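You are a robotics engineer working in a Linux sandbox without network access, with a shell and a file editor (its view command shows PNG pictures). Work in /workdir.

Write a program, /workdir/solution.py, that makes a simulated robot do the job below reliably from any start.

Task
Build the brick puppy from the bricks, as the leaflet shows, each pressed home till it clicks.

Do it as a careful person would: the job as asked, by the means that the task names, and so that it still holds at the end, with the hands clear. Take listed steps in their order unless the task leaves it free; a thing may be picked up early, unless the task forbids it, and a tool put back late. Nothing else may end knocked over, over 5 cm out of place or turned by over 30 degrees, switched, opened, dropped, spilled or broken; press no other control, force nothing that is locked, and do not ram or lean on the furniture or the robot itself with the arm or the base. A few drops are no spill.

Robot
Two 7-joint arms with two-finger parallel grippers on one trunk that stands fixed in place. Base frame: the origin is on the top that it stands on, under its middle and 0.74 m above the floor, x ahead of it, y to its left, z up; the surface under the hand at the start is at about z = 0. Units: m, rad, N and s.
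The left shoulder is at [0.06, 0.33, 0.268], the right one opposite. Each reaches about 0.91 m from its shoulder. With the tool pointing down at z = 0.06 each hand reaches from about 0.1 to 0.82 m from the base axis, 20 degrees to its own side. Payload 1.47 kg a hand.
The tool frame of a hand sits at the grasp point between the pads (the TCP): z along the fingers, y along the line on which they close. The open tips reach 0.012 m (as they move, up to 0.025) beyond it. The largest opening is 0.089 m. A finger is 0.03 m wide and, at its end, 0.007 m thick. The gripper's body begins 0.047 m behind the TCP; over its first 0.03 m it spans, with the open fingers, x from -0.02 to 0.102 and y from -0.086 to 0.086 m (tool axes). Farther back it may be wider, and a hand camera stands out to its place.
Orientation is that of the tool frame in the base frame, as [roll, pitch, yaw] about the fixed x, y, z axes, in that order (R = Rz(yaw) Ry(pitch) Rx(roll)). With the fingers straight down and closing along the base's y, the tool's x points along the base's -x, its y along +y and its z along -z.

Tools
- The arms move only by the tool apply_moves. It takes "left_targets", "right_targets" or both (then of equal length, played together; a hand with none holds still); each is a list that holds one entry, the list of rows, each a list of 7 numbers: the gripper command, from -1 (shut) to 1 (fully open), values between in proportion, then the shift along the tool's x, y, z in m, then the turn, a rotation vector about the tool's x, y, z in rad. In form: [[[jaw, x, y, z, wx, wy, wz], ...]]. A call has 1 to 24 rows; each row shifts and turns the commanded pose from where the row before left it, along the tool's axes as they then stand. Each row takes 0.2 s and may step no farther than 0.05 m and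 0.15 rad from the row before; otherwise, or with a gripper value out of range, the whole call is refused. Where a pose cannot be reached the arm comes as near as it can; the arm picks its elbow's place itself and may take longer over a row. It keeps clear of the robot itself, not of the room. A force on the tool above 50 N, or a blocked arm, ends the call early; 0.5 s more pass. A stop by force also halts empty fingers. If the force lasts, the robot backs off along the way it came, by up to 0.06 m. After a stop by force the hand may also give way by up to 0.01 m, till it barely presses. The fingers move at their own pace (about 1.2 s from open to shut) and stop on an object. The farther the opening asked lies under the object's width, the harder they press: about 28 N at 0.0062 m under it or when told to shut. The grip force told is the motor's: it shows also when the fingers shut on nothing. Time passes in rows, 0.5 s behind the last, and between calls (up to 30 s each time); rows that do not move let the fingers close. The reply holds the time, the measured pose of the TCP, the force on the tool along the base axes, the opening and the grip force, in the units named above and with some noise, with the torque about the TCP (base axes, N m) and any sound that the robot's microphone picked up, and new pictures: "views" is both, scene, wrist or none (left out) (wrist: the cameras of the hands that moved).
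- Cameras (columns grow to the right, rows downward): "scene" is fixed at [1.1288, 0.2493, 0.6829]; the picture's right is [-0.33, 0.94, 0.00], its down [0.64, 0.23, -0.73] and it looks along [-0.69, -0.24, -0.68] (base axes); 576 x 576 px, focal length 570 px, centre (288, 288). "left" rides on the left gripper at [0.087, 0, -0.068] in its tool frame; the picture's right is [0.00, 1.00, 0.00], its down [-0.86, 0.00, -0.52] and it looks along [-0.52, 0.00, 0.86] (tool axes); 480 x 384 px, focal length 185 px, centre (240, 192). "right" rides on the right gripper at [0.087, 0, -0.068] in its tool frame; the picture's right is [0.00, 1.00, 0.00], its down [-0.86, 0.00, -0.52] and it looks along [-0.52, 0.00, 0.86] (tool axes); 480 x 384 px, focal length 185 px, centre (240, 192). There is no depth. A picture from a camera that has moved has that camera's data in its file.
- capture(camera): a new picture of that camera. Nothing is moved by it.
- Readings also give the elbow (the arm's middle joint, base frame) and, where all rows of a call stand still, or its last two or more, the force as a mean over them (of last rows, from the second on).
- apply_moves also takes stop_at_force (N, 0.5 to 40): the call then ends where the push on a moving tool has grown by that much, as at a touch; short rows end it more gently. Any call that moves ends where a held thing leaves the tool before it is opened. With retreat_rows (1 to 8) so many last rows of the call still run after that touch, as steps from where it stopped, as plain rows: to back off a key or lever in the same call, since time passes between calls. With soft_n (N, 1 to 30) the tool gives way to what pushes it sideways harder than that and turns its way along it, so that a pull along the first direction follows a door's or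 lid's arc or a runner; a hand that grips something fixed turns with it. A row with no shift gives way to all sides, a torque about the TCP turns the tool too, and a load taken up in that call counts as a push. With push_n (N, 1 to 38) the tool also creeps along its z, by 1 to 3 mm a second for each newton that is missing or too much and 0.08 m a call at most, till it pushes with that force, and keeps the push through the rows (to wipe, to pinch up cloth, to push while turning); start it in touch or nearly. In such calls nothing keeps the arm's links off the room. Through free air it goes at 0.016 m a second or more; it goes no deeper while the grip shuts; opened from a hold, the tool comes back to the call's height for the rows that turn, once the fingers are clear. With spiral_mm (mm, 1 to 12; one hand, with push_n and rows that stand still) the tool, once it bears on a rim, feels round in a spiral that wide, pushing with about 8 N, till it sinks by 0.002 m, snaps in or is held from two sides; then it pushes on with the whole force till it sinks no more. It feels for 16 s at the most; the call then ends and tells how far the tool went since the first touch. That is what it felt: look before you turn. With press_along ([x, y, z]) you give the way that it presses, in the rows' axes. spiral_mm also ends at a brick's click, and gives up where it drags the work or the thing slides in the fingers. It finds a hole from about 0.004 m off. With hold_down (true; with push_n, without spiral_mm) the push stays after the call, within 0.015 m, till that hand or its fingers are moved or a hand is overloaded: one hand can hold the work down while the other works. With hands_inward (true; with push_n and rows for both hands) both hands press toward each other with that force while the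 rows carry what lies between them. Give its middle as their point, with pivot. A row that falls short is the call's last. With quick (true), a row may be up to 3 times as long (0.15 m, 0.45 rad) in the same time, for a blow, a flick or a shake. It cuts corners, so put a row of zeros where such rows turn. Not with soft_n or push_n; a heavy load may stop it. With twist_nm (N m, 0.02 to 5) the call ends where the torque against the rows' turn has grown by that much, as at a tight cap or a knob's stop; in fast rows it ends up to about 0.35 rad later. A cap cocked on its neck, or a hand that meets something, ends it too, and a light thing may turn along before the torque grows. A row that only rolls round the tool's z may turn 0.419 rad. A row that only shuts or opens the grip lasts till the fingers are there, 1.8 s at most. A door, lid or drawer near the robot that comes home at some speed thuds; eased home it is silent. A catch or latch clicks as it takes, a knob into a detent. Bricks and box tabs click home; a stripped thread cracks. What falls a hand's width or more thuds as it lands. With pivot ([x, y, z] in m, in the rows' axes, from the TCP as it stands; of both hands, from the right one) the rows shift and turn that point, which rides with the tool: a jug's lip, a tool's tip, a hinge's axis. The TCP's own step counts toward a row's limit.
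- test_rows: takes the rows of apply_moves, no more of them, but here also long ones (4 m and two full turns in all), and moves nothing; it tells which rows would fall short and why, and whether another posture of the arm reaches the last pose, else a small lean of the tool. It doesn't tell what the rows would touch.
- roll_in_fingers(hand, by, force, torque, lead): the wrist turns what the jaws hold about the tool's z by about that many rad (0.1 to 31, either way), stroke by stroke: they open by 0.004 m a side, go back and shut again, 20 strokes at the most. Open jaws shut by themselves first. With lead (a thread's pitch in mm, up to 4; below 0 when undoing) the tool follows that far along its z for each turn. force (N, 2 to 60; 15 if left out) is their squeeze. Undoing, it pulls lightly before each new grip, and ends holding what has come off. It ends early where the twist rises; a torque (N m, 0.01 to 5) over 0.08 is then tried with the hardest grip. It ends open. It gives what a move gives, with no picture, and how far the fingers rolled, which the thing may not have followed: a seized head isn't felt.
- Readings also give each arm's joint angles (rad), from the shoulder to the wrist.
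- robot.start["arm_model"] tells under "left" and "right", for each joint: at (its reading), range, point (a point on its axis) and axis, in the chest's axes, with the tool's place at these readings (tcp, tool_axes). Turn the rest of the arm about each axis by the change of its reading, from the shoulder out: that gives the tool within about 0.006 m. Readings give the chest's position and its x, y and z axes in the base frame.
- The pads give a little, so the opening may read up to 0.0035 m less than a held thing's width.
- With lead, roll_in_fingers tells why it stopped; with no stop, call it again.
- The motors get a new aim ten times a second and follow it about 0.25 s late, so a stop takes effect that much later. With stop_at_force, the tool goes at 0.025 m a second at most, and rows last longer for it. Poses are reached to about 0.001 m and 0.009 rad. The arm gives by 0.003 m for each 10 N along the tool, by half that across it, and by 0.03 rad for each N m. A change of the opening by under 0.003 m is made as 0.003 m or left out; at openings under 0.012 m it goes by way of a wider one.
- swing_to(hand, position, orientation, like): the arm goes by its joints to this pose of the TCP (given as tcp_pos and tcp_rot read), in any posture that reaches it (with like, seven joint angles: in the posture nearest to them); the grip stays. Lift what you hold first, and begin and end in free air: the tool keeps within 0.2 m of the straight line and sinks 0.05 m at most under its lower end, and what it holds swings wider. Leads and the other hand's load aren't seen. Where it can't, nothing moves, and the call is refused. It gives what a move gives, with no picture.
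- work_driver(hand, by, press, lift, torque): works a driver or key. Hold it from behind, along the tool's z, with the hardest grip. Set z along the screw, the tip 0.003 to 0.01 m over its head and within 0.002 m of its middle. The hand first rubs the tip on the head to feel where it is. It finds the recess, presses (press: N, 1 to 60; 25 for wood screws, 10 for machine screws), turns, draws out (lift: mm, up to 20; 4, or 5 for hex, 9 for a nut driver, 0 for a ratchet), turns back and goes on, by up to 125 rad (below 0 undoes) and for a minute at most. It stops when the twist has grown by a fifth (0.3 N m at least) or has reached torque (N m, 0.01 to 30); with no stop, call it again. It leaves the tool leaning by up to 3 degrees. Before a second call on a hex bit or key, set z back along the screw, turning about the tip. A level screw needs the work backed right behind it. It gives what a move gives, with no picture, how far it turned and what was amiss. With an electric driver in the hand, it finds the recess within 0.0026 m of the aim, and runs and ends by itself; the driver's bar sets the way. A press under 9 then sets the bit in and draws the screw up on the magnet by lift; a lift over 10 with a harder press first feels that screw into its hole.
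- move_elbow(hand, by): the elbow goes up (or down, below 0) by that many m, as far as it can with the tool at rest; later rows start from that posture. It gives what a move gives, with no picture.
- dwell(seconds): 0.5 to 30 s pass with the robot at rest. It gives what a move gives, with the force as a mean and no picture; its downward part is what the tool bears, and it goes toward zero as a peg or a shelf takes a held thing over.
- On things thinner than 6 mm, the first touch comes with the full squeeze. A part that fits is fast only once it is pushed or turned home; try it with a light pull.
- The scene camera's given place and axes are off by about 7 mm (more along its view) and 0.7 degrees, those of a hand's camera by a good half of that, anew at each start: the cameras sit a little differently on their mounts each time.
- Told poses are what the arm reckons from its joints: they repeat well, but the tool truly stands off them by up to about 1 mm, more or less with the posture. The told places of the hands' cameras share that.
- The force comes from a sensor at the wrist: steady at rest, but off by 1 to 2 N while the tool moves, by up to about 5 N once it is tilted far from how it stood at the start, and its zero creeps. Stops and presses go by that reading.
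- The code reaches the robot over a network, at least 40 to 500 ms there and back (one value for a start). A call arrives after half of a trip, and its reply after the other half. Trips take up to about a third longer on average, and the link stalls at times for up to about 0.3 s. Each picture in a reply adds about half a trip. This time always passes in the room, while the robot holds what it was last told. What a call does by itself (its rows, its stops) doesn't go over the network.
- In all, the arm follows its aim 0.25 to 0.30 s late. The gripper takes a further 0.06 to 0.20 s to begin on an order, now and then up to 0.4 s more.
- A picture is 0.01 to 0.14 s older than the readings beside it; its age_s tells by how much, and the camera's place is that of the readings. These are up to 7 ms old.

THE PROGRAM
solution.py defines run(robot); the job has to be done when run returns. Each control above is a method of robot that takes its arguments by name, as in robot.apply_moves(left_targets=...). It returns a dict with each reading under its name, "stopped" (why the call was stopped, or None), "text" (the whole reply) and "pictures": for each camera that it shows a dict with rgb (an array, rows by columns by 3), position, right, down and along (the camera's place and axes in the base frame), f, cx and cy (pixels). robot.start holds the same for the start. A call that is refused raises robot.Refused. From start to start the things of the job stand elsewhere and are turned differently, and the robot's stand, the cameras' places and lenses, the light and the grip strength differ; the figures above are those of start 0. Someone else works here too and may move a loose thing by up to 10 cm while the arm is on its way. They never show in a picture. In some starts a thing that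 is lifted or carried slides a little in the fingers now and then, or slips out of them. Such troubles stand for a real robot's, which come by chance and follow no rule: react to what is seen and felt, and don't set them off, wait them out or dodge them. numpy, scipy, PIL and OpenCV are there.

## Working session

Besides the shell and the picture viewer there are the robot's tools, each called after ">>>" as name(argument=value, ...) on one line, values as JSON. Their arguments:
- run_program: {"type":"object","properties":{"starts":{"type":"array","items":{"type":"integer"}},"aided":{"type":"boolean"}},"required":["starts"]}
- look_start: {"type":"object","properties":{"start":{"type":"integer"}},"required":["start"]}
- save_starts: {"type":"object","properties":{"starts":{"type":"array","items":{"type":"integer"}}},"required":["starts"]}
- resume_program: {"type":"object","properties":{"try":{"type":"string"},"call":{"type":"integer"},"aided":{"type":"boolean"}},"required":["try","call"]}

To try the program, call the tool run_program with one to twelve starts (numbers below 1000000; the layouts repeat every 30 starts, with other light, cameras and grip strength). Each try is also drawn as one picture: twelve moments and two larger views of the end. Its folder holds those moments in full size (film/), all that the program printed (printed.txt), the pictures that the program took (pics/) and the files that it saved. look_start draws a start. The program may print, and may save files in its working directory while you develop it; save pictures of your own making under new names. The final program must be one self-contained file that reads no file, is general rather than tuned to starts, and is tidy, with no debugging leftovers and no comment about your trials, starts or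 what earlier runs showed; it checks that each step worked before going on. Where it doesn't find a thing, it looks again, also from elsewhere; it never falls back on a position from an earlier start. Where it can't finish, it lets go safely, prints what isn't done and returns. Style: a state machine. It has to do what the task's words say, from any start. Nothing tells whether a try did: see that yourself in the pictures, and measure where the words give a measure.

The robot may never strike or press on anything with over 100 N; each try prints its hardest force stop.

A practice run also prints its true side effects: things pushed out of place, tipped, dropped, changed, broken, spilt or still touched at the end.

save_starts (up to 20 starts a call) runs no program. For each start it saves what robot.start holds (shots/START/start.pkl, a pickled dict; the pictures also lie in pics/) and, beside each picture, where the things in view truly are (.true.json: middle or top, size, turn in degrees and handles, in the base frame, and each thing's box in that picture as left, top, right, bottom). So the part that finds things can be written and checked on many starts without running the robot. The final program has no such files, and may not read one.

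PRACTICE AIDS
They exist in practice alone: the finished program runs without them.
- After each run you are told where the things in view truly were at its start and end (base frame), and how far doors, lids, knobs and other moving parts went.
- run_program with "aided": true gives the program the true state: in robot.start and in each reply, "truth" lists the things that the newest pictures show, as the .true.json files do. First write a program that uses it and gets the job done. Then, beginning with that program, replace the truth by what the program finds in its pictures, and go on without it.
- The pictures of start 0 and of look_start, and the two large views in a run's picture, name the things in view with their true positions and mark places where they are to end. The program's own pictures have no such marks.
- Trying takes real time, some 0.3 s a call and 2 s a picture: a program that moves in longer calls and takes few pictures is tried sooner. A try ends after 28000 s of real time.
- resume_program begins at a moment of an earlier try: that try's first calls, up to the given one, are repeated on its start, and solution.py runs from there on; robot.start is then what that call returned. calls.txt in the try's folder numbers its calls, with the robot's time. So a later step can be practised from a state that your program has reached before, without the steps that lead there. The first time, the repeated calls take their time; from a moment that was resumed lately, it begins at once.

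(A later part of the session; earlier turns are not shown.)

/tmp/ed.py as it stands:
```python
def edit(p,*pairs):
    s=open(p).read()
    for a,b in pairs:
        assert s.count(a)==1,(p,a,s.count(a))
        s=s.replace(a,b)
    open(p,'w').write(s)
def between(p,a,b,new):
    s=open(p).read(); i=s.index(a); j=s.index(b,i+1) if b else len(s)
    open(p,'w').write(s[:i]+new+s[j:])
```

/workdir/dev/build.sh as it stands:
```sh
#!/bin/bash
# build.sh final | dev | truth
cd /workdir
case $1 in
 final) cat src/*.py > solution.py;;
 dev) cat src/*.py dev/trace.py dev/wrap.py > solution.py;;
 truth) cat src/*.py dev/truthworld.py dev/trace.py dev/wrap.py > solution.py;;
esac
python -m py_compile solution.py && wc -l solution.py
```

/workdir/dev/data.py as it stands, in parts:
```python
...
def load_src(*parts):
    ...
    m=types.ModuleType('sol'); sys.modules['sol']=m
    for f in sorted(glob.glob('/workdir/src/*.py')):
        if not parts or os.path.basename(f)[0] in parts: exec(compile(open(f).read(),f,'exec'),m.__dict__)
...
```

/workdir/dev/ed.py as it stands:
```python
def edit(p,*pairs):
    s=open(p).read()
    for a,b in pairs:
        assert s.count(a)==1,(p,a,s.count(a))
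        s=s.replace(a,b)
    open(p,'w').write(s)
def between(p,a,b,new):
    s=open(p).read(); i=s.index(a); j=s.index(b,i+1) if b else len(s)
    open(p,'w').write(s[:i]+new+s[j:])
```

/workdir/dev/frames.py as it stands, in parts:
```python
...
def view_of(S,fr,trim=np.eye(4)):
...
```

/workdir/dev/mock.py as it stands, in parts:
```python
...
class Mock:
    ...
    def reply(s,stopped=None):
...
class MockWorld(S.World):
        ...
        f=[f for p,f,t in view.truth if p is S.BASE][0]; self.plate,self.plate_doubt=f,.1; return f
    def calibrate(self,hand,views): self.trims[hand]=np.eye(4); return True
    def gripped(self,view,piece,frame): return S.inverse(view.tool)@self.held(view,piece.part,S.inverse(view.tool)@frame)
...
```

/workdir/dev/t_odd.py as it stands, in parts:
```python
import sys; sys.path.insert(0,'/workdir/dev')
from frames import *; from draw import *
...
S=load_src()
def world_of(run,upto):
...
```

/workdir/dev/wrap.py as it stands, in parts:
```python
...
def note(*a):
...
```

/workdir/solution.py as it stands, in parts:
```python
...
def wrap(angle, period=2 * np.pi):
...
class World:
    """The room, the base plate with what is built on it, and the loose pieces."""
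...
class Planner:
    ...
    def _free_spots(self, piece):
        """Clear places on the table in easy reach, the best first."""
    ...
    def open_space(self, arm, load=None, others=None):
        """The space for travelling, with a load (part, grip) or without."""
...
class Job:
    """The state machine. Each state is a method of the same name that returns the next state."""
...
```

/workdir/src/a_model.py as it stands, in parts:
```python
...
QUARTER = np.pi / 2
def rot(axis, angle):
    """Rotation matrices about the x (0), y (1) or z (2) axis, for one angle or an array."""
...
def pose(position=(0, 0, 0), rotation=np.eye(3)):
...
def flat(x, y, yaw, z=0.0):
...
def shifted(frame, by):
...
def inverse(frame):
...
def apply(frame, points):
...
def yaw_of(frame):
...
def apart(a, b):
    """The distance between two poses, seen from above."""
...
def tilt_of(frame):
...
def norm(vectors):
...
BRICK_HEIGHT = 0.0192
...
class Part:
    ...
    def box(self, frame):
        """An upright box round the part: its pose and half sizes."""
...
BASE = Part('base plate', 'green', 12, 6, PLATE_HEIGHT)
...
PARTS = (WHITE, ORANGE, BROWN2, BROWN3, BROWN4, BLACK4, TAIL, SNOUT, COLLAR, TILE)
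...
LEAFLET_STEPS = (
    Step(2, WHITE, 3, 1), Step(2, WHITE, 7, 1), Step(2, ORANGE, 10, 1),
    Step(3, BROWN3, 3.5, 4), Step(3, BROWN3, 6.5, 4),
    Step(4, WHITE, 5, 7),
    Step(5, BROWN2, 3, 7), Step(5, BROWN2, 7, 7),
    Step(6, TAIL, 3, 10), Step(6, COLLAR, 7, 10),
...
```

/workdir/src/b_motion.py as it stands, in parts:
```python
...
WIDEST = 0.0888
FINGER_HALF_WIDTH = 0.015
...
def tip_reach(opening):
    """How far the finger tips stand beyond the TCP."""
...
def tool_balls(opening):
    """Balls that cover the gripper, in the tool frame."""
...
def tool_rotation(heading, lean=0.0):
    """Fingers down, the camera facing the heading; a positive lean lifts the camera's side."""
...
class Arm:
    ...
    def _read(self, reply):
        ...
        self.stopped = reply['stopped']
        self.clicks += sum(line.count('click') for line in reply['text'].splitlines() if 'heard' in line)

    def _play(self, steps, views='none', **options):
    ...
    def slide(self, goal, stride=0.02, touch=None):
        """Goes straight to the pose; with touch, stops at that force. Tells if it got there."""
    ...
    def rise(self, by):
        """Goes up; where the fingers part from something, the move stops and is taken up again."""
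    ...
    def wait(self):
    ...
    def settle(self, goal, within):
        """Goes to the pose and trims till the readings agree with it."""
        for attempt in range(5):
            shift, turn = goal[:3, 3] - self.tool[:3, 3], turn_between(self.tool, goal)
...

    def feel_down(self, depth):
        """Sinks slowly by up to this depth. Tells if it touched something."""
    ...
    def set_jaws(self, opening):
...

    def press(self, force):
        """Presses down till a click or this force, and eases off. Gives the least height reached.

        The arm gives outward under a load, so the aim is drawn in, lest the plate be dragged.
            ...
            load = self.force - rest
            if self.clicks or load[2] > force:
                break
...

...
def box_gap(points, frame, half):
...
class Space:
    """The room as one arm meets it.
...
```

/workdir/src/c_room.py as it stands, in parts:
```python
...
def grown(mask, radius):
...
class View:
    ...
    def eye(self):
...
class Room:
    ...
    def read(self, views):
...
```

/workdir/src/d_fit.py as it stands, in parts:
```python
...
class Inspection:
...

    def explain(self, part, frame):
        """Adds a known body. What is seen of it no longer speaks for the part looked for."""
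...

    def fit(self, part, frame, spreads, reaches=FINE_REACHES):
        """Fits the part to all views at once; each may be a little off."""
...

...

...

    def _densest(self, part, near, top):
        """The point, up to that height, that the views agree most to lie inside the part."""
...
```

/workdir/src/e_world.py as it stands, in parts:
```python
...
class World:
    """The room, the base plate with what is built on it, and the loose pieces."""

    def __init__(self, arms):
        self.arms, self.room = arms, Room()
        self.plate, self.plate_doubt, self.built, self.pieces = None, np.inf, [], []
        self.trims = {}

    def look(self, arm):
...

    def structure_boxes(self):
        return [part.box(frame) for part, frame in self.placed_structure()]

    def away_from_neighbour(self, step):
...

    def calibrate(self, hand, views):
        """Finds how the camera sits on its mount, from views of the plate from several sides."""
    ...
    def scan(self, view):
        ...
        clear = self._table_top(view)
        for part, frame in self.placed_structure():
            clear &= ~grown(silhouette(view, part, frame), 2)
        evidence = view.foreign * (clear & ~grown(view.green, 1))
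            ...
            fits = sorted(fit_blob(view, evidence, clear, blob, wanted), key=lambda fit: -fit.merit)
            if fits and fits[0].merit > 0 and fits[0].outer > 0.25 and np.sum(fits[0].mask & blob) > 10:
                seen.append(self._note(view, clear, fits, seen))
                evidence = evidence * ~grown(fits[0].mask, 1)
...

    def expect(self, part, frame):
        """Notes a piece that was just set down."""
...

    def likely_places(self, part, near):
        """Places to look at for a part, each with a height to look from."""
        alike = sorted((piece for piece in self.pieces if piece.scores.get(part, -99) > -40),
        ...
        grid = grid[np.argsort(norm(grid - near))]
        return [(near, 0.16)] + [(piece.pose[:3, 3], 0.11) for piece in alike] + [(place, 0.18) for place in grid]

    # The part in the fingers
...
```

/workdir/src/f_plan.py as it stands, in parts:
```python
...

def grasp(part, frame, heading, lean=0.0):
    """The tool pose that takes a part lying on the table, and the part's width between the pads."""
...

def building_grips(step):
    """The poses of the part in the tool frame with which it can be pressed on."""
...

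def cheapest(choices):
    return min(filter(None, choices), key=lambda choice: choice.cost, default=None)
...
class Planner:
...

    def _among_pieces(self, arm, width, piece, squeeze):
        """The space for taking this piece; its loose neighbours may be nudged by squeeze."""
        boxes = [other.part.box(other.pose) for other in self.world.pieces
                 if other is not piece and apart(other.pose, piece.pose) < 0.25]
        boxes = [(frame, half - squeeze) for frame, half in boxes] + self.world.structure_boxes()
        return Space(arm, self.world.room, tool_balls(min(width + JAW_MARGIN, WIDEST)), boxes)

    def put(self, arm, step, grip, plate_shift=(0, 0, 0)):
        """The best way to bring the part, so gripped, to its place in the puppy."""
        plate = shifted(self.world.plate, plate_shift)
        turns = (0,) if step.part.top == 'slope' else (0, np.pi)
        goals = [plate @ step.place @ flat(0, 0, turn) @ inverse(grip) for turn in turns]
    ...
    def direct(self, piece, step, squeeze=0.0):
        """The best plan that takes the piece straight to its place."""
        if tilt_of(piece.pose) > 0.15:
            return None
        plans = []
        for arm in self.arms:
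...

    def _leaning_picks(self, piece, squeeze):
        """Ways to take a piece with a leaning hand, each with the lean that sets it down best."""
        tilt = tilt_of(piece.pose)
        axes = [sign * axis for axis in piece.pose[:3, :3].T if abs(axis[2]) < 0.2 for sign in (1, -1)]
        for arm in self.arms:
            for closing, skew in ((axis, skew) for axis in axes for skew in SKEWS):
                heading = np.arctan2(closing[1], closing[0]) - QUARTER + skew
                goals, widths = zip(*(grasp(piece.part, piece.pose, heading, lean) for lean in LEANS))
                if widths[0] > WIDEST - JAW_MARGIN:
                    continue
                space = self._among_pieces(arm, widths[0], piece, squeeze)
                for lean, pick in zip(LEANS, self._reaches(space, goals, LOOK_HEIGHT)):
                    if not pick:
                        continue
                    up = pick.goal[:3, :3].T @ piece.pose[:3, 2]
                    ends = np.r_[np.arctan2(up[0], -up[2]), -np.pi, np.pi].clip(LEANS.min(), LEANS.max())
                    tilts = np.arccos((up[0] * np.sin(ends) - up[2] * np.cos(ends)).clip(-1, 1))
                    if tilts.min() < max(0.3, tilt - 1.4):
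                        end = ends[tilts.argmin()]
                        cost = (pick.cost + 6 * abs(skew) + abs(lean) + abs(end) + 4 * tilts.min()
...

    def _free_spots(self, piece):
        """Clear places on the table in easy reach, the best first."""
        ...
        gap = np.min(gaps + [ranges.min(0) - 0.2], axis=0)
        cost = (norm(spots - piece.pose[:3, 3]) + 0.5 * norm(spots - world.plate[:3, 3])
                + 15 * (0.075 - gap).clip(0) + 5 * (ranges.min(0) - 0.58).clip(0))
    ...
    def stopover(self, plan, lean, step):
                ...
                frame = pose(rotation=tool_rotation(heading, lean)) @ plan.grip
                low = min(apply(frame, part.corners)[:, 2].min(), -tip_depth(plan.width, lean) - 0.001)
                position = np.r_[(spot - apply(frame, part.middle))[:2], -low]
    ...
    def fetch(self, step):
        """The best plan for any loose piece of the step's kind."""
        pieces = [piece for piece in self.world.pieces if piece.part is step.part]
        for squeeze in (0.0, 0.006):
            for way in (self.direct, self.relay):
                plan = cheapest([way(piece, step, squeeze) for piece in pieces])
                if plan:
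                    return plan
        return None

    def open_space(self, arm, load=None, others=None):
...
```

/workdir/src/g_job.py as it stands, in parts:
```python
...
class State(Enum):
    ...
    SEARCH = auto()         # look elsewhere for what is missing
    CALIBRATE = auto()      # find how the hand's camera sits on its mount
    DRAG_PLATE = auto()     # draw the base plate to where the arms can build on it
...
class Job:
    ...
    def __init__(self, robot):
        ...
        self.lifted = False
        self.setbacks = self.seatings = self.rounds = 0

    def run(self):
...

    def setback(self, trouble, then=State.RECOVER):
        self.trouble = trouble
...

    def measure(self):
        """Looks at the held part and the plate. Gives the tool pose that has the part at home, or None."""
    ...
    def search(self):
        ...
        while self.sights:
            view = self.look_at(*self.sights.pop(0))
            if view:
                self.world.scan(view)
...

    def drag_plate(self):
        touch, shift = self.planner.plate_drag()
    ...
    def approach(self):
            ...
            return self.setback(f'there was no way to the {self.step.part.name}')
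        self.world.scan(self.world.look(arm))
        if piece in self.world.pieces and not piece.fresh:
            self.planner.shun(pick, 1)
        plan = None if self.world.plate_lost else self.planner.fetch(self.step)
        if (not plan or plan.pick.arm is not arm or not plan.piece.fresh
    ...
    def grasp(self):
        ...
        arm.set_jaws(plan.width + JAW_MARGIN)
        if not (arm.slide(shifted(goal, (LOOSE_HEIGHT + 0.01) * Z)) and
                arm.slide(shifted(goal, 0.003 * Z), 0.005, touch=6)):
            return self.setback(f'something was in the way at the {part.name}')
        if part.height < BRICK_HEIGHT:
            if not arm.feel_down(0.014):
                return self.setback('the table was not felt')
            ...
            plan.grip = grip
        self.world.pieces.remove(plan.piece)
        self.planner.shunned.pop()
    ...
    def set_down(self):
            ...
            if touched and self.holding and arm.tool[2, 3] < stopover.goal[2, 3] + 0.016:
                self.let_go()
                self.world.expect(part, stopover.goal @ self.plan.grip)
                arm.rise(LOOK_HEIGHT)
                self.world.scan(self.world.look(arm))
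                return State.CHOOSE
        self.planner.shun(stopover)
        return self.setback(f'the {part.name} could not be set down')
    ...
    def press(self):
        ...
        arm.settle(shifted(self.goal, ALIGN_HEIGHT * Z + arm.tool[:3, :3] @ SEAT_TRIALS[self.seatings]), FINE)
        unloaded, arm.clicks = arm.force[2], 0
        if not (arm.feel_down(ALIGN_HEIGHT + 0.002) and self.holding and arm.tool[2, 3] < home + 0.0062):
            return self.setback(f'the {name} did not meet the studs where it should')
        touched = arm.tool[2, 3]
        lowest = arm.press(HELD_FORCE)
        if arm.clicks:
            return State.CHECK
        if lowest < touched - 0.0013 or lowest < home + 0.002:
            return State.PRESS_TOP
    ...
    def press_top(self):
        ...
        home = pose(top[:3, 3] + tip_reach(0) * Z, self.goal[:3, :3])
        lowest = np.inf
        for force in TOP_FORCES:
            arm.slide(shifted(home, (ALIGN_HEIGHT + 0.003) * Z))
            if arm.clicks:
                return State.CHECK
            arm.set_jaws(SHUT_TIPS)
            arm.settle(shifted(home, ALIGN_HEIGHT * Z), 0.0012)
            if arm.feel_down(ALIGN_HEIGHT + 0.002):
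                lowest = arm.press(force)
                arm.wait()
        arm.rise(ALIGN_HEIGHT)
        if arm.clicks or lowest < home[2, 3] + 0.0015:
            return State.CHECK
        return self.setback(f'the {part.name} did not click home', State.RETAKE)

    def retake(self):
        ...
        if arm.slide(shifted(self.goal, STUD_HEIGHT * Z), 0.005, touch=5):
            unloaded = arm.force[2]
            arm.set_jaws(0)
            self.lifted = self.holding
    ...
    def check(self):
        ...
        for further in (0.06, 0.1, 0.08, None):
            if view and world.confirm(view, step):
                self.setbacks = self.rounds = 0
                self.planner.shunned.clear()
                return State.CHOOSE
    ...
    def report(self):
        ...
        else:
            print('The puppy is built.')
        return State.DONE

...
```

View /workdir/v/m.png

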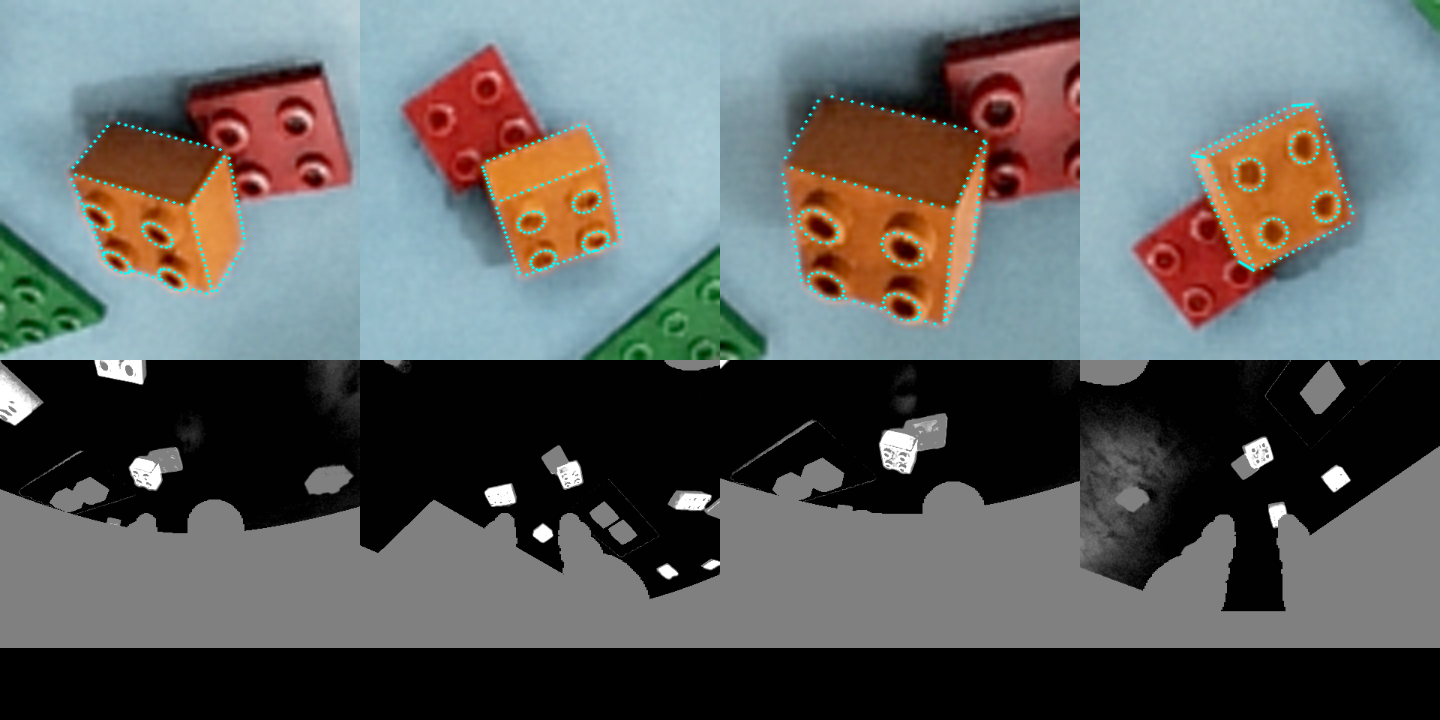

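```bash
cd /workdir && export OMP_NUM_THREADS=1 && cat > /tmp/e1.py <<'EOF'
import sys; sys.path.insert(0,'/workdir/dev')
from ed import *
B,D,E,F,G=['/workdir/src/'+n+'.py' for n in ('b_motion','d_fit','e_world','f_plan','g_job')]
edit(B,("""        self.clicks += sum(line.count('click') for line in reply['text'].splitlines() if 'heard' in line)
""","""        self.clicks += sum(line.count('click') - line.count('pop')
                           for line in reply['text'].splitlines() if 'heard' in line)
"""),
("for attempt in range(5):","for attempt in range(8):"),
('''    def press(self, force):
        """Presses down till a click or this force, and eases off. Gives the least height reached.
''','''    def press(self, force, done):
        """Presses down till done() or this force, and eases off. Gives the least height reached.
'''),("if self.clicks or load[2] > force:","if done() or load[2] > force:"))

between(D,"    def explain(self","    def fit(self",'''    def pass_over(self, part, frame):
        """What is seen of this body no longer speaks for or against the part looked for."""
        for view, evidence in zip(self.views, self.evidences):
            evidence[grown(silhouette(view, part, frame), 1)] = 0

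    def explain(self, part, frame):
        self.bodies.append((part, frame))
        if part is not BASE:
            self.pass_over(part, frame)

''')
edit(D,("""    def _densest(self""","""    def has_colour(self, fit):
        costs = [colour_costs(view, clear & silhouette(view, fit.part, fit.pose))
                 for view, clear in zip(self.views, self.clears)]
        return np.median([cost[fit.part.colour] - min(cost.values()) for cost in costs]) < 3

    def _densest(self"""))

edit(E,('''    """The room, the base plate with what is built on it, and the loose pieces."""
''','''    """The room, the base plate with what is built on it, and the loose pieces.

    The pieces stand upright on the table; a stray is one that has come to lie otherwise.
    """
'''),("        self.trims = {}\n","        self.stray, self.trims = None, {}\n"),
('''    def structure_boxes(self):
        return [part.box(frame) for part, frame in self.placed_structure()]
''','''    def obstacles(self, but=None):
        """The bodies (part, pose) other than the upright pieces."""
        return self.placed_structure() + ([] if self.stray in (None, but) else [(self.stray.part, self.stray.pose)])

    def obstacle_boxes(self, but=None):
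        return [part.box(frame) for part, frame in self.obstacles(but)]
'''),
("""        for part, frame in self.placed_structure():
            clear &=""","""        for part, frame in self.obstacles():
            clear &="""),
("""            if fits and fits[0].merit > 0 and fits[0].outer > 0.25 and np.sum(fits[0].mask & blob) > 10:
""","""            while fits and not (fits[0].outer > 0.25 and np.sum(fits[0].mask & blob) > 10):
                fits.pop(0)
            if fits and fits[0].merit > 0:
"""))
between(E,"    def expect(self","    def likely_places",'''    def inspect(self, views, part, near):
        """Scans views of a place from several sides, and looks in them for this part lying anyhow."""
        if self.stray and norm((self.stray.pose[:3, 3] - near)[:2]) < INSPECTED:
            self.stray = None
        for view in views:
            self.scan(view)
        inspection = Inspection(views, [self._table_top(view) for view in views], part.colour)
        for body in self.placed_structure():
            inspection.explain(*body)
        for piece in self.pieces:
            fit = inspection.fit(piece.part, piece.pose, UPRIGHT_SPREADS)
            if piece.part is not part and fit.outer > 0.5:
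                inspection.explain(piece.part, fit.pose)
        for _ in range(3):
            fit = inspection.search(part, near, self.structure_height() + 0.05)
            if fit is None:
                break
            inspection.pass_over(part, fit.pose)
            if fit.outer > 0.4 and inspection.has_colour(fit) and self._note_found(part, fit.pose):
                for view in views:
                    self.scan(view)
                break

    def _note_found(self, part, frame):
        """Puts a piece in place of whatever was thought to lie there. Tells if it is a stray."""
        middle = frame @ pose(part.middle)
        self.pieces = [piece for piece in self.pieces if apart(piece.pose, middle) > 0.022]
        piece = Piece(part, frame, NEAR, scores={kind: -20.0 * (kind is not part) for kind in PARTS})
        if tilt_of(frame) > 0.08 or frame[2, 3] > 0.003:
            self.stray = piece
        else:
            self.pieces.append(replace(piece, pose=flat(*frame[:2, 3], yaw_of(frame))))
        return self.stray is piece

    def forget(self, piece):
        self.pieces = [other for other in self.pieces if other is not piece]
        if self.stray is piece:
            self.stray = None

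''')
edit(E,('''        """Places to look at for a part, each with a height to look from."""''','''        """Places to look at for a part, each with a height to look from; then all again, with None."""'''),
("""        return [(near, 0.16)] + [(piece.pose[:3, 3], 0.11) for piece in alike] + [(place, 0.18) for place in grid]
""","""        sights = [(near, 0.16)] + [(piece.pose[:3, 3], 0.11) for piece in alike] + [(place, 0.18) for place in grid]
        return sights + [(place, None) for place, _ in sights if part is not BASE]
"""))

s=open(F).read().replace('structure_boxes()','obstacle_boxes()'); open(F,'w').write(s)
between(F,"def grasp(part","def building_grips",'''def grasp(part, frame, heading, lean=0.0, roll=0.0, higher=0.0):
    """The tool pose that takes a part where it lies, and the part's width between the pads."""
    axes = rot(2, heading) @ rot(0, roll)
    rotation, up = axes @ tool_rotation(0, lean), axes[:, 2]
    corners = apply(frame, part.corners)
    width = np.ptp(corners @ rotation[:, 1])
    pad = np.array([-FINGER_HALF_WIDTH * np.clip(lean / 0.7, -1, 1), 0, tip_reach(width)])
    position = apply(frame, part.middle) - rotation @ pad
    height = (corners @ up).min() + tip_height(part) + higher + tip_depth(width, lean)
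    return pose(position + (height - position @ up) * up, rotation), width


''')
between(F,"    def _among_pieces","    def put(",'''    def _among_pieces(self, arm, width, piece, squeeze):
        """The space for taking this piece; its loose neighbours may be nudged by squeeze."""
        stray = piece is self.world.stray
        boxes = [other.part.box(other.pose) for other in self.world.pieces
                 if other is not piece and apart(other.pose, piece.pose) < 0.25]
        boxes = [(frame, half - squeeze) for frame, half in boxes]
        boxes += [(frame, half - stray * squeeze / 2) for frame, half in self.world.obstacle_boxes(but=piece)]
        return Space(arm, self.world.room, tool_balls(min(width + JAW_MARGIN, WIDEST)), boxes,
                     -0.003 if stray else -np.inf)

''')
edit(F,("""        if tilt_of(piece.pose) > 0.15:
            return None
        plans = []""","""        if piece is self.world.stray:
            return None
        plans = []"""))
between(F,"    def _leaning_picks","    def _free_spots",'''    def _leaning_picks(self, piece, squeeze):
        """Ways to take a piece with a leaning hand, each with the lean that sets it down best."""
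        axes = [sign * axis for axis in piece.pose[:3, :3].T if abs(axis[2]) < 0.6 for sign in (1, -1)]
        heights = piece.part.height * np.array((0, 0.2, 0.4) if piece is self.world.stray else (0,))
        for arm, closing, skew, higher in product(self.arms, axes, SKEWS, heights):
            heading, roll = np.arctan2(closing[1], closing[0]) - QUARTER + skew, np.arcsin(closing[2])
            goals, widths = zip(*(grasp(piece.part, piece.pose, heading, lean, roll, higher) for lean in LEANS))
            if widths[0] > WIDEST - JAW_MARGIN:
                continue
            space = self._among_pieces(arm, widths[0], piece, squeeze)
            for lean, pick in zip(LEANS, self._reaches(space, goals, LOOK_HEIGHT)):
                if pick:
                    grip = inverse(pick.goal) @ piece.pose
                    end, tilt = righting(grip)
                    cost = (pick.cost + 6 * abs(skew) + abs(lean) + abs(end) + 4 * tilt + 15 * widths[0]
                            + 4 * higher / piece.part.height)
                    yield Plan(piece, pick, grip, widths[0], cost, lean), end

''')
edit(F,("def cheapest(choices):",'''def righting(grip):
    """The lean of the tool that holds a part, so gripped, most nearly upright, and its tilt then."""
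    up = grip[:3, 2]
    leans = np.r_[np.arctan2(up[0], -up[2]), -np.pi, np.pi].clip(LEANS.min(), LEANS.max())
    tilts = np.arccos((up[0] * np.sin(leans) - up[2] * np.cos(leans)).clip(-1, 1))
    return leans[tilts.argmin()], tilts.min()


def cheapest(choices):'''),
("cost = (norm(spots - piece.pose[:3, 3]) + 0.5 * norm(spots - world.plate[:3, 3])","cost = (0.5 * norm(spots - piece.pose[:3, 3]) + norm(spots - world.plate[:3, 3])"),
("low = min(apply(frame, part.corners)[:, 2].min()","low = min(apply(frame, part.hull)[:, 2].min()"),
('''        """The best plan for any loose piece of the step's kind."""
        pieces = [piece for piece in self.world.pieces if piece.part is step.part]
        for squeeze in (0.0, 0.006):
            for way in (self.direct, self.relay):
                plan = cheapest([way(piece, step, squeeze) for piece in pieces])
                if plan:
                    return plan
        return None
''','''        """The best plan for any loose piece of the step's kind; a stray comes first."""
        for pieces, squeeze, way in product(([self.world.stray], self.world.pieces), (0.0, 0.006),
                                            (self.direct, self.relay)):
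            plan = cheapest([way(piece, step, squeeze) for piece in pieces if piece and piece.part is step.part])
            if plan:
                return plan
        return None
'''))

edit(G,("    CALIBRATE = auto() ","    INSPECT = auto()        # look from all sides where a piece may lie anyhow\n    CALIBRATE = auto() "),
("self.setbacks = self.seatings = self.rounds = 0\n","self.setbacks = self.seatings = self.rounds = self.unheard = 0\n"),
("    def setback(self",'''    def clicks_due(self):
        """How many clicks are missing, this step's counted. A joint that pops takes back its click."""
        return len(self.world.built) + 1 - self.unheard - sum(arm.clicks for arm in self.arms)

    def clicked(self):
        return self.clicks_due() <= 0

    def setback(self'''),
("    def measure(self",'''    def look_round(self, point, height, arms):
        """Views of the point from up to four sides."""
        views = []
        for heading in yaw_of(self.arm.tool) + 0.4 * self.setbacks + QUARTER * np.arange(4):
            reach = self.planner.viewpoint(point, height, arms, [heading])
            if reach and self.planner.travel(reach.arm, reach.joints):
                views.append(self.world.look(reach.arm))
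        return views

    def measure(self'''),
("""            view = self.look_at(*self.sights.pop(0))
""","""            self.last_seen, height = self.sights.pop(0)
            if height is None:
                return State.INSPECT
            view = self.look_at(self.last_seen, height)
"""))
between(G,"    def calibrate(self","    def drag_plate",'''    def inspect(self):
        arms = [arm for arm in self.arms if arm.hand in self.world.trims]
        views = arms and self.look_round(self.last_seen, max(0.1, self.world.structure_height() + 0.065), arms)
        if len(views) > 1:
            self.world.inspect(views, self.step.part, self.last_seen)
        return State.CHOOSE

    def calibrate(self):
        self.arm.set_jaws(WIDEST)
        views = self.look_round(self.world.plate[:3, 3], self.world.structure_height() + 0.09, [self.arm])
        if not self.world.calibrate(self.arm.hand, views):
            return self.setback('the base plate was not seen clearly', State.CHOOSE)
        return State.CHOOSE

''')
edit(G,("""        self.world.scan(self.world.look(arm))
        if piece in self.world.pieces""","""        if piece is self.world.stray:
            return State.GRASP
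        self.world.scan(self.world.look(arm))
        if piece in self.world.pieces"""),
("""        if not (arm.slide(shifted(goal, (LOOSE_HEIGHT + 0.01) * Z)) and
                arm.slide(shifted(goal, 0.003 * Z), 0.005, touch=6)):
""","""        up = Z - goal[2, 1] * goal[:3, 1]
        if not (arm.slide(shifted(goal, (LOOSE_HEIGHT + 0.01) * up), 0.005, touch=6) and
                arm.slide(shifted(goal, 0.003 * up), 0.005, touch=6)):
"""),
("        if part.height < BRICK_HEIGHT:\n","        if part.height < BRICK_HEIGHT and plan.piece is not self.world.stray:\n"),
("self.world.pieces.remove(plan.piece)","self.world.forget(plan.piece)"),
("""                self.let_go()
                self.world.expect(part, stopover.goal @ self.plan.grip)
                arm.rise(LOOK_HEIGHT)
                self.world.scan(self.world.look(arm))
                return State.CHOOSE
""","""                self.let_go()
                return State.RECOVER
"""),
("        unloaded, arm.clicks = arm.force[2], 0\n","        unloaded = arm.force[2]\n"),
("""        lowest = arm.press(HELD_FORCE)
        if arm.clicks:
            return State.CHECK
        if lowest < touched""","""        lowest = arm.press(HELD_FORCE, self.clicked)
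        if self.clicked() and lowest < home + 0.0015:
            return State.CHECK
        if self.clicked() or lowest < touched"""),
("""        lowest = np.inf
        for force in TOP_FORCES:
            arm.slide(shifted(home, (ALIGN_HEIGHT + 0.003) * Z))
            if arm.clicks:
                return State.CHECK
            arm.set_jaws(SHUT_TIPS)
            arm.settle(shifted(home, ALIGN_HEIGHT * Z), 0.0012)
            if arm.feel_down(ALIGN_HEIGHT + 0.002):
                lowest = arm.press(force)
                arm.wait()
        arm.rise(ALIGN_HEIGHT)
        if arm.clicks or lowest < home[2, 3] + 0.0015:
            return State.CHECK
        return""","""        for force in TOP_FORCES:
            arm.slide(shifted(home, (ALIGN_HEIGHT + 0.003) * Z))
            arm.set_jaws(SHUT_TIPS)
            arm.settle(shifted(home, ALIGN_HEIGHT * Z), 0.0012)
            proud = np.inf
            if arm.feel_down(ALIGN_HEIGHT + 0.002):
                proud = arm.press(force, self.clicked) - home[2, 3]
                arm.wait()
            if proud < 0.002 and self.clicked():
                break
        arm.rise(ALIGN_HEIGHT)
        if proud < (0.002 if self.clicked() else 0.001):
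            return State.CHECK
        return"""),
("""            if view and world.confirm(view, step):
                self.setbacks = self.rounds = 0
""","""            due = self.clicks_due()
            if view and world.confirm(view, step):
                self.unheard += due
                self.setbacks = self.rounds = 0
"""),
("""        self.world.scan(self.world.look(arm))
        return State.CHOOSE

    def finish""","""        return State.INSPECT

    def finish"""),
("""        else:
            print('The puppy is built.')""","""        elif self.unheard > 0:
            print(f'The puppy is built, but {self.unheard} of its parts were not heard to click.')
        else:
            print('The puppy is built.')"""))
EOF
python /tmp/e1.py && grep -n "structure_boxes\|expect(\|rests(" src/*.py; python - <<'EOF'
import re,glob
# heights reached in PRESS_TOP, relative to home
for d in sorted(glob.glob('/workdir/runs/01[56]*')):
    L=open(d+'/notes.txt').read().split('\n')
    for i,l in enumerate(L):
        if l.startswith('STATE PRESS_TOP'):
            zs=[];h=None
            for m in L[i+1:]:
                if m.startswith('STATE'): break
                if m.startswith('  #') and 'REF' not in m:
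                    z=float(re.search(r'\[(.*?)\]',m).group(1).split(',')[2]); zs.append((z,'click' in m,"force': 3" in m, float(re.findall(r'\[(.*?)\]',m)[1].split(',')[2])))
            n=int(l.split()[2]); top={8:.064+.0234,11:.0896+.0234,13:.1088+.0064}.get(n,0)+.0246
            k=[j for j,z in enumerate(zs) if z[2]]
            print(d[-11:],n,[('%.1f%s/%.0f'%((z-top)*1e3,'c'*c,f)) for z,c,_,f in zs[k[0]:]][:12] if k else 'none')
EOF
```

```text
015_start32 12 ['113.4/0', '112.9/3', '112.6/9', '112.4/14', '112.3/19', '112.1c/24', '113.1/1', '123.1/-0']
015_start33 13 ['1.9/-1', '1.6/4', '1.4/8', '-0.1c/10', '0.2/0', '9.4/-1']
015_start34 13 ['1.4/1', '1.3/4', '1.2/8', '-0.5c/10', '-0.1/0', '9.4/-1']
015_start51 8 ['0.1/0', '-0.4/5', '-0.2c/7', '0.3/1', '9.6/-0']
015_start51 11 ['0.8/1', '0.3/6', '0.4/10', '0.1c/15', '0.3/1', '10.2/1']
015_start51 13 ['2.3/1', '1.9/5', '1.7/10', '-0.1c/12', '0.2/2', '9.8/1']
016_start35 13 ['2.4/1', '1.7/5', '1.0/8', '0.4/12', '-0.5c/17', '0.0/1', '0.0/1', '12.3/0']
016_start37 13 ['2.5/0', '1.7/4', '1.6/9', '0.1c/11', '0.3/3', '0.2/3', '11.7/-0']
016_start41 8 ['3.1/1', '3.0/5', '2.1/9', '1.3/12', '0.7/16', '0.6/21', '0.4/25', '0.4c/27', '0.8/2', '0.6/3', '11.2/0']
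016_start41 11 ['1.0/0', '0.8/6', '0.6c/10', '0.9/1', '0.9/1', '11.8/0']
016_start41 13 ['2.3/1', '2.0/5', '1.8/10', '0.2c/12', '0.5/1', '0.8/1', '11.6/-0']
016_start43 13 ['1.3/-0', '1.2/3', '1.1/5', '0.9/8', '-1.1c/9', '-0.9/0', '-0.2/1', '12.0/-1']
```

```bash
cd /workdir && export OMP_NUM_THREADS=1 && cat > dev/inject.py <<'EOF'

# ---- development: let go of each part once, somewhere awkward, to practise the recovery ----
_DROPPED = set()


def _carry(self, _old=Job.carry):
    n, w, arm = len(self.world.built), self.world, self.arm
    if n not in _DROPPED and self.holding:
        _DROPPED.add(n)
        rng = np.random.default_rng([n, int(abs(self.robot.start['left_tcp_pos'][0]) * 1e5), _SEED])
        kind = rng.choice(['edge', 'plate', 'puppy', 'piece', 'table'], p=[.3, .25, .2, .1, .15])
        if kind == 'piece' and not w.pieces:
            kind = 'table'
        side = rng.choice([-1, 1])
        p = apply(w.plate, {'edge': (rng.uniform(-.1, .1), side * rng.uniform(.038, .058), 0),
                            'plate': (rng.uniform(-.09, .09), rng.uniform(-.04, .04), 0),
                            'puppy': (rng.uniform(-.06, .04), rng.uniform(-.02, .02), 0)}.get(kind, (0, 0, 0)))
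        if kind == 'piece':
            p = min(w.pieces, key=lambda q: apart(q.pose, w.plate)).pose[:3, 3] + np.r_[rng.uniform(-.02, .02, 2), 0]
        if kind == 'table':
            p = self.planner._free_spots(self.plan.piece)[0]
        p = np.r_[p[:2], w.structure_height() + rng.uniform(.065, .1)]
        goals = [pose(p, tool_rotation(h, rng.uniform(-.15, .15))) for h in rng.uniform(0, 6.3, 8)]
        reach = cheapest(self.planner._reaches(self.planner.open_space(arm, self.load), goals, 0.0))
        if reach and self.planner.travel(arm, reach.joints, self.load) and self.holding:
            note('DROP', n, kind, p)
            arm.set_jaws(0.05)
            arm.set_jaws(0)
    return _old(self)


Job.carry, _SEED = _carry, 1
EOF
cat >> dev/trace.py <<'EOF'


def _inspect(self, views, part, near, _old=World.inspect):
    _old(self, views, part, near)
    s, robot = self.stray, self.arms[0].robot
    odd = [(t['name'], t['centre'], t['yaw'], t['tilt']) for t in (getattr(robot, 'last', {}).get('truth') or [])
           if 'leaflet' not in t['name'] and t.get('tilt', 0) > 3]
    note('INSPECTED', len(views), part.name, near.round(3), 'stray', s and (apply(s.pose, s.part.full_height / 2 * Z).round(3), round(np.degrees(yaw_of(s.pose))), round(np.degrees(tilt_of(s.pose)))), 'true', odd)


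World.inspect = _inspect
EOF
python - <<'EOF'
import sys; sys.path.insert(0,'/workdir/dev')
from ed import *
edit('/workdir/dev/build.sh',(" truth)"," drops) cat src/*.py dev/trace.py dev/inject.py dev/wrap.py > solution.py;;\n truth)"))
edit('/workdir/dev/mock.py',("    def calibrate(self,hand,views)","    def inspect(self,views,part,near): self.scan(views[0])\n    def calibrate(self,hand,views)"))
EOF
timeout 550 python dev/mock.py 0 21 44 47
```

```text
presses 11111111111111
The puppy is built.
0 built 14 calls 376 swings 93 pics 91 cal ['left', 'right'] approaches 15 ['11 black 2x4 brick-0.60'] 8 s
drag [ 0.   -0.14  0.  ]
presses 22222222222222
The puppy is built.
21 built 14 calls 389 swings 98 pics 95 cal ['right', 'left'] approaches 15 ['5 white 2x2 brick 0.25'] 12 s
presses 33333333333333
The puppy is built.
44 built 14 calls 373 swings 83 pics 92 cal ['right'] approaches 16 ['1 white 2x2 brick-0.45', '5 white 2x2 brick-0.60'] 8 s
presses 44444444444444
The puppy is built.
47 built 14 calls 380 swings 89 pics 92 cal ['right', 'left'] approaches 16 ['4 brown 2x3 brick-0.45', '7 brown 2x2 brick-0.45'] 10 s
```

```bash
cd /workdir && export OMP_NUM_THREADS=1 && cat > /tmp/t3.py <<'EOF'
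import sys; sys.path.insert(0,'/workdir/dev')
from t_odd import *
F,W=world_of('016_start42',139)
fs=[f for f in F if 139<=f.call<=145]; W.built=list(S.LEAFLET_STEPS[:fs[0].n]); V=[view_of(S,f,W.trims[f.cam]) for f in fs]
t=time.time(); W.inspect(V,S.ORANGE,np.array([.3,-.27,0])); print(time.time()-t,W.stray.pose[:3,3],[(p.part.name,p.pose[:2,3]) for p in W.pieces if S.apart(p.pose,W.stray.pose)<.1])
P=S.Planner(W.arms,W); t=time.time(); pl=P.fetch(S.LEAFLET_STEPS[2]); print(time.time()-t,pl.cost,pl.lean,pl.width,pl.pick.goal,pl.grip,pl.stopover.goal@pl.grip,sep='\n')
rng=np.random.default_rng(0)
for k in range(16):
    n=rng.integers(2,14); W.built=list(S.LEAFLET_STEPS[:n]); step=S.LEAFLET_STEPS[n]; part=step.part
    while True:
        R=[np.eye(3),S.rot(0,np.pi/2),S.rot(0,np.pi),S.rot(1,.3)][k%4]; f=S.pose((rng.uniform(-.1,.1),rng.uniform(-.045,.045),0),S.rot(2,rng.uniform(0,6))@R)@S.pose(-part.middle)
        f=S.shifted(f,(S.BASE.full_height-S.apply(f,part.hull)[:,2].min())*S.Z)
        pts=S.apply(f,S.part_edges(part)[0])
        if all(S.box_gap(pts,*p.box(pl_)).min()>0 for p,pl_ in W.structure()[1:]): break
    W.stray=S.Piece(part,W.plate@f); t=time.time(); pl=P.fetch(step)
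    print(n,part.name,k%4,f[:2,3].round(3),'gap %.3f'%min(S.box_gap(pts,*p.box(pl_)).min() for p,pl_ in W.structure()[1:]),'%.1fs'%(time.time()-t), pl and pl.piece is W.stray and 'cost %.1f lean %.2f w %.3f tilt %.2f'%(pl.cost,pl.lean,pl.width,S.tilt_of(pl.stopover.goal@pl.grip)))
EOF
timeout 550 python /tmp/t3.py
```

```text
18.26374912261963 [ 0.3121 -0.2981  0.0051] [('red 2x2 plate', array([ 0.3147, -0.3274]))]
3.0730748176574707
1.6550085002494612
0.0
0.03170000000000006
[[-0.9221  0.3652 -0.1275  0.3163]
 [ 0.3869  0.8706 -0.3039 -0.2882]
 [ 0.     -0.3296 -0.9441  0.0359]
 [ 0.      0.      0.      1.    ]]
[[-0.      1.     -0.0065  0.0001]
 [ 1.     -0.     -0.      0.    ]
 [-0.     -0.0065 -1.      0.0326]
 [ 0.      0.      0.      1.    ]]
[[-1.    0.    0.    0.24]
 [ 0.   -1.    0.    0.02]
 [ 0.   -0.    1.    0.  ]
 [ 0.    0.    0.    1.  ]]
12 beige slope 0 [-0.046 -0.041] gap 0.008 12.4s cost 7.3 lean 0.85 w 0.042 tilt 0.00
9 red 2x2 plate 1 [0.064 0.034] gap 0.011 6.2s cost 8.6 lean -0.25 w 0.031 tilt 0.49
13 brown tile 2 [0.009 0.039] gap 0.006 13.4s cost 13.8 lean 1.12 w 0.042 tilt 1.42
10 brown 2x4 brick 3 [-0.102  0.032] gap 0.007 5.3s cost 1.7 lean 0.00 w 0.032 tilt 0.00
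11 black 2x4 brick 0 [-0.065  0.033] gap 0.001 5.3s cost 3.0 lean -0.25 w 0.064 tilt 0.00
10 brown 2x4 brick 1 [-0.074  0.03 ] gap 0.009 5.2s cost 4.9 lean 1.12 w 0.064 tilt 0.00
5 white 2x2 brick 2 [ 0.075 -0.04 ] gap 0.004 3.6s cost 8.9 lean -0.60 w 0.032 tilt 1.42
4 brown 2x3 brick 3 [0.028 0.037] gap 0.001 3.7s cost 2.0 lean 0.00 w 0.048 tilt 0.00
7 brown 2x2 brick 0 [0.099 0.04 ] gap 0.014 3.2s cost 1.5 lean 0.00 w 0.032 tilt 0.00
13 brown tile 1 [0.04  0.041] gap 0.010 10.9s cost 15.1 lean 1.12 w 0.015 tilt 1.57
3 brown 2x3 brick 2 [0.085 0.042] gap 0.008 3.0s cost 9.1 lean -0.60 w 0.048 tilt 1.42
10 brown 2x4 brick 3 [0.07  0.045] gap 0.004 3.7s cost 2.4 lean 0.00 w 0.064 tilt 0.00
6 brown 2x2 brick 0 [0.095 0.035] gap 0.003 3.3s cost 1.8 lean 0.00 w 0.032 tilt 0.00
3 brown 2x3 brick 1 [-0.014  0.048] gap 0.008 4.8s cost 3.9 lean -0.45 w 0.048 tilt 0.00
11 black 2x4 brick 2 [-0.097  0.023] gap 0.002 4.9s cost 9.7 lean -0.25 w 0.032 tilt 1.77
10 brown 2x4 brick 3 [-0.084  0.011] gap 0.002 4.0s cost 3.4 lean 0.00 w 0.068 tilt 0.00
```

```bash
cd /workdir && bash dev/build.sh drops
```

```text
2393 solution.py
```

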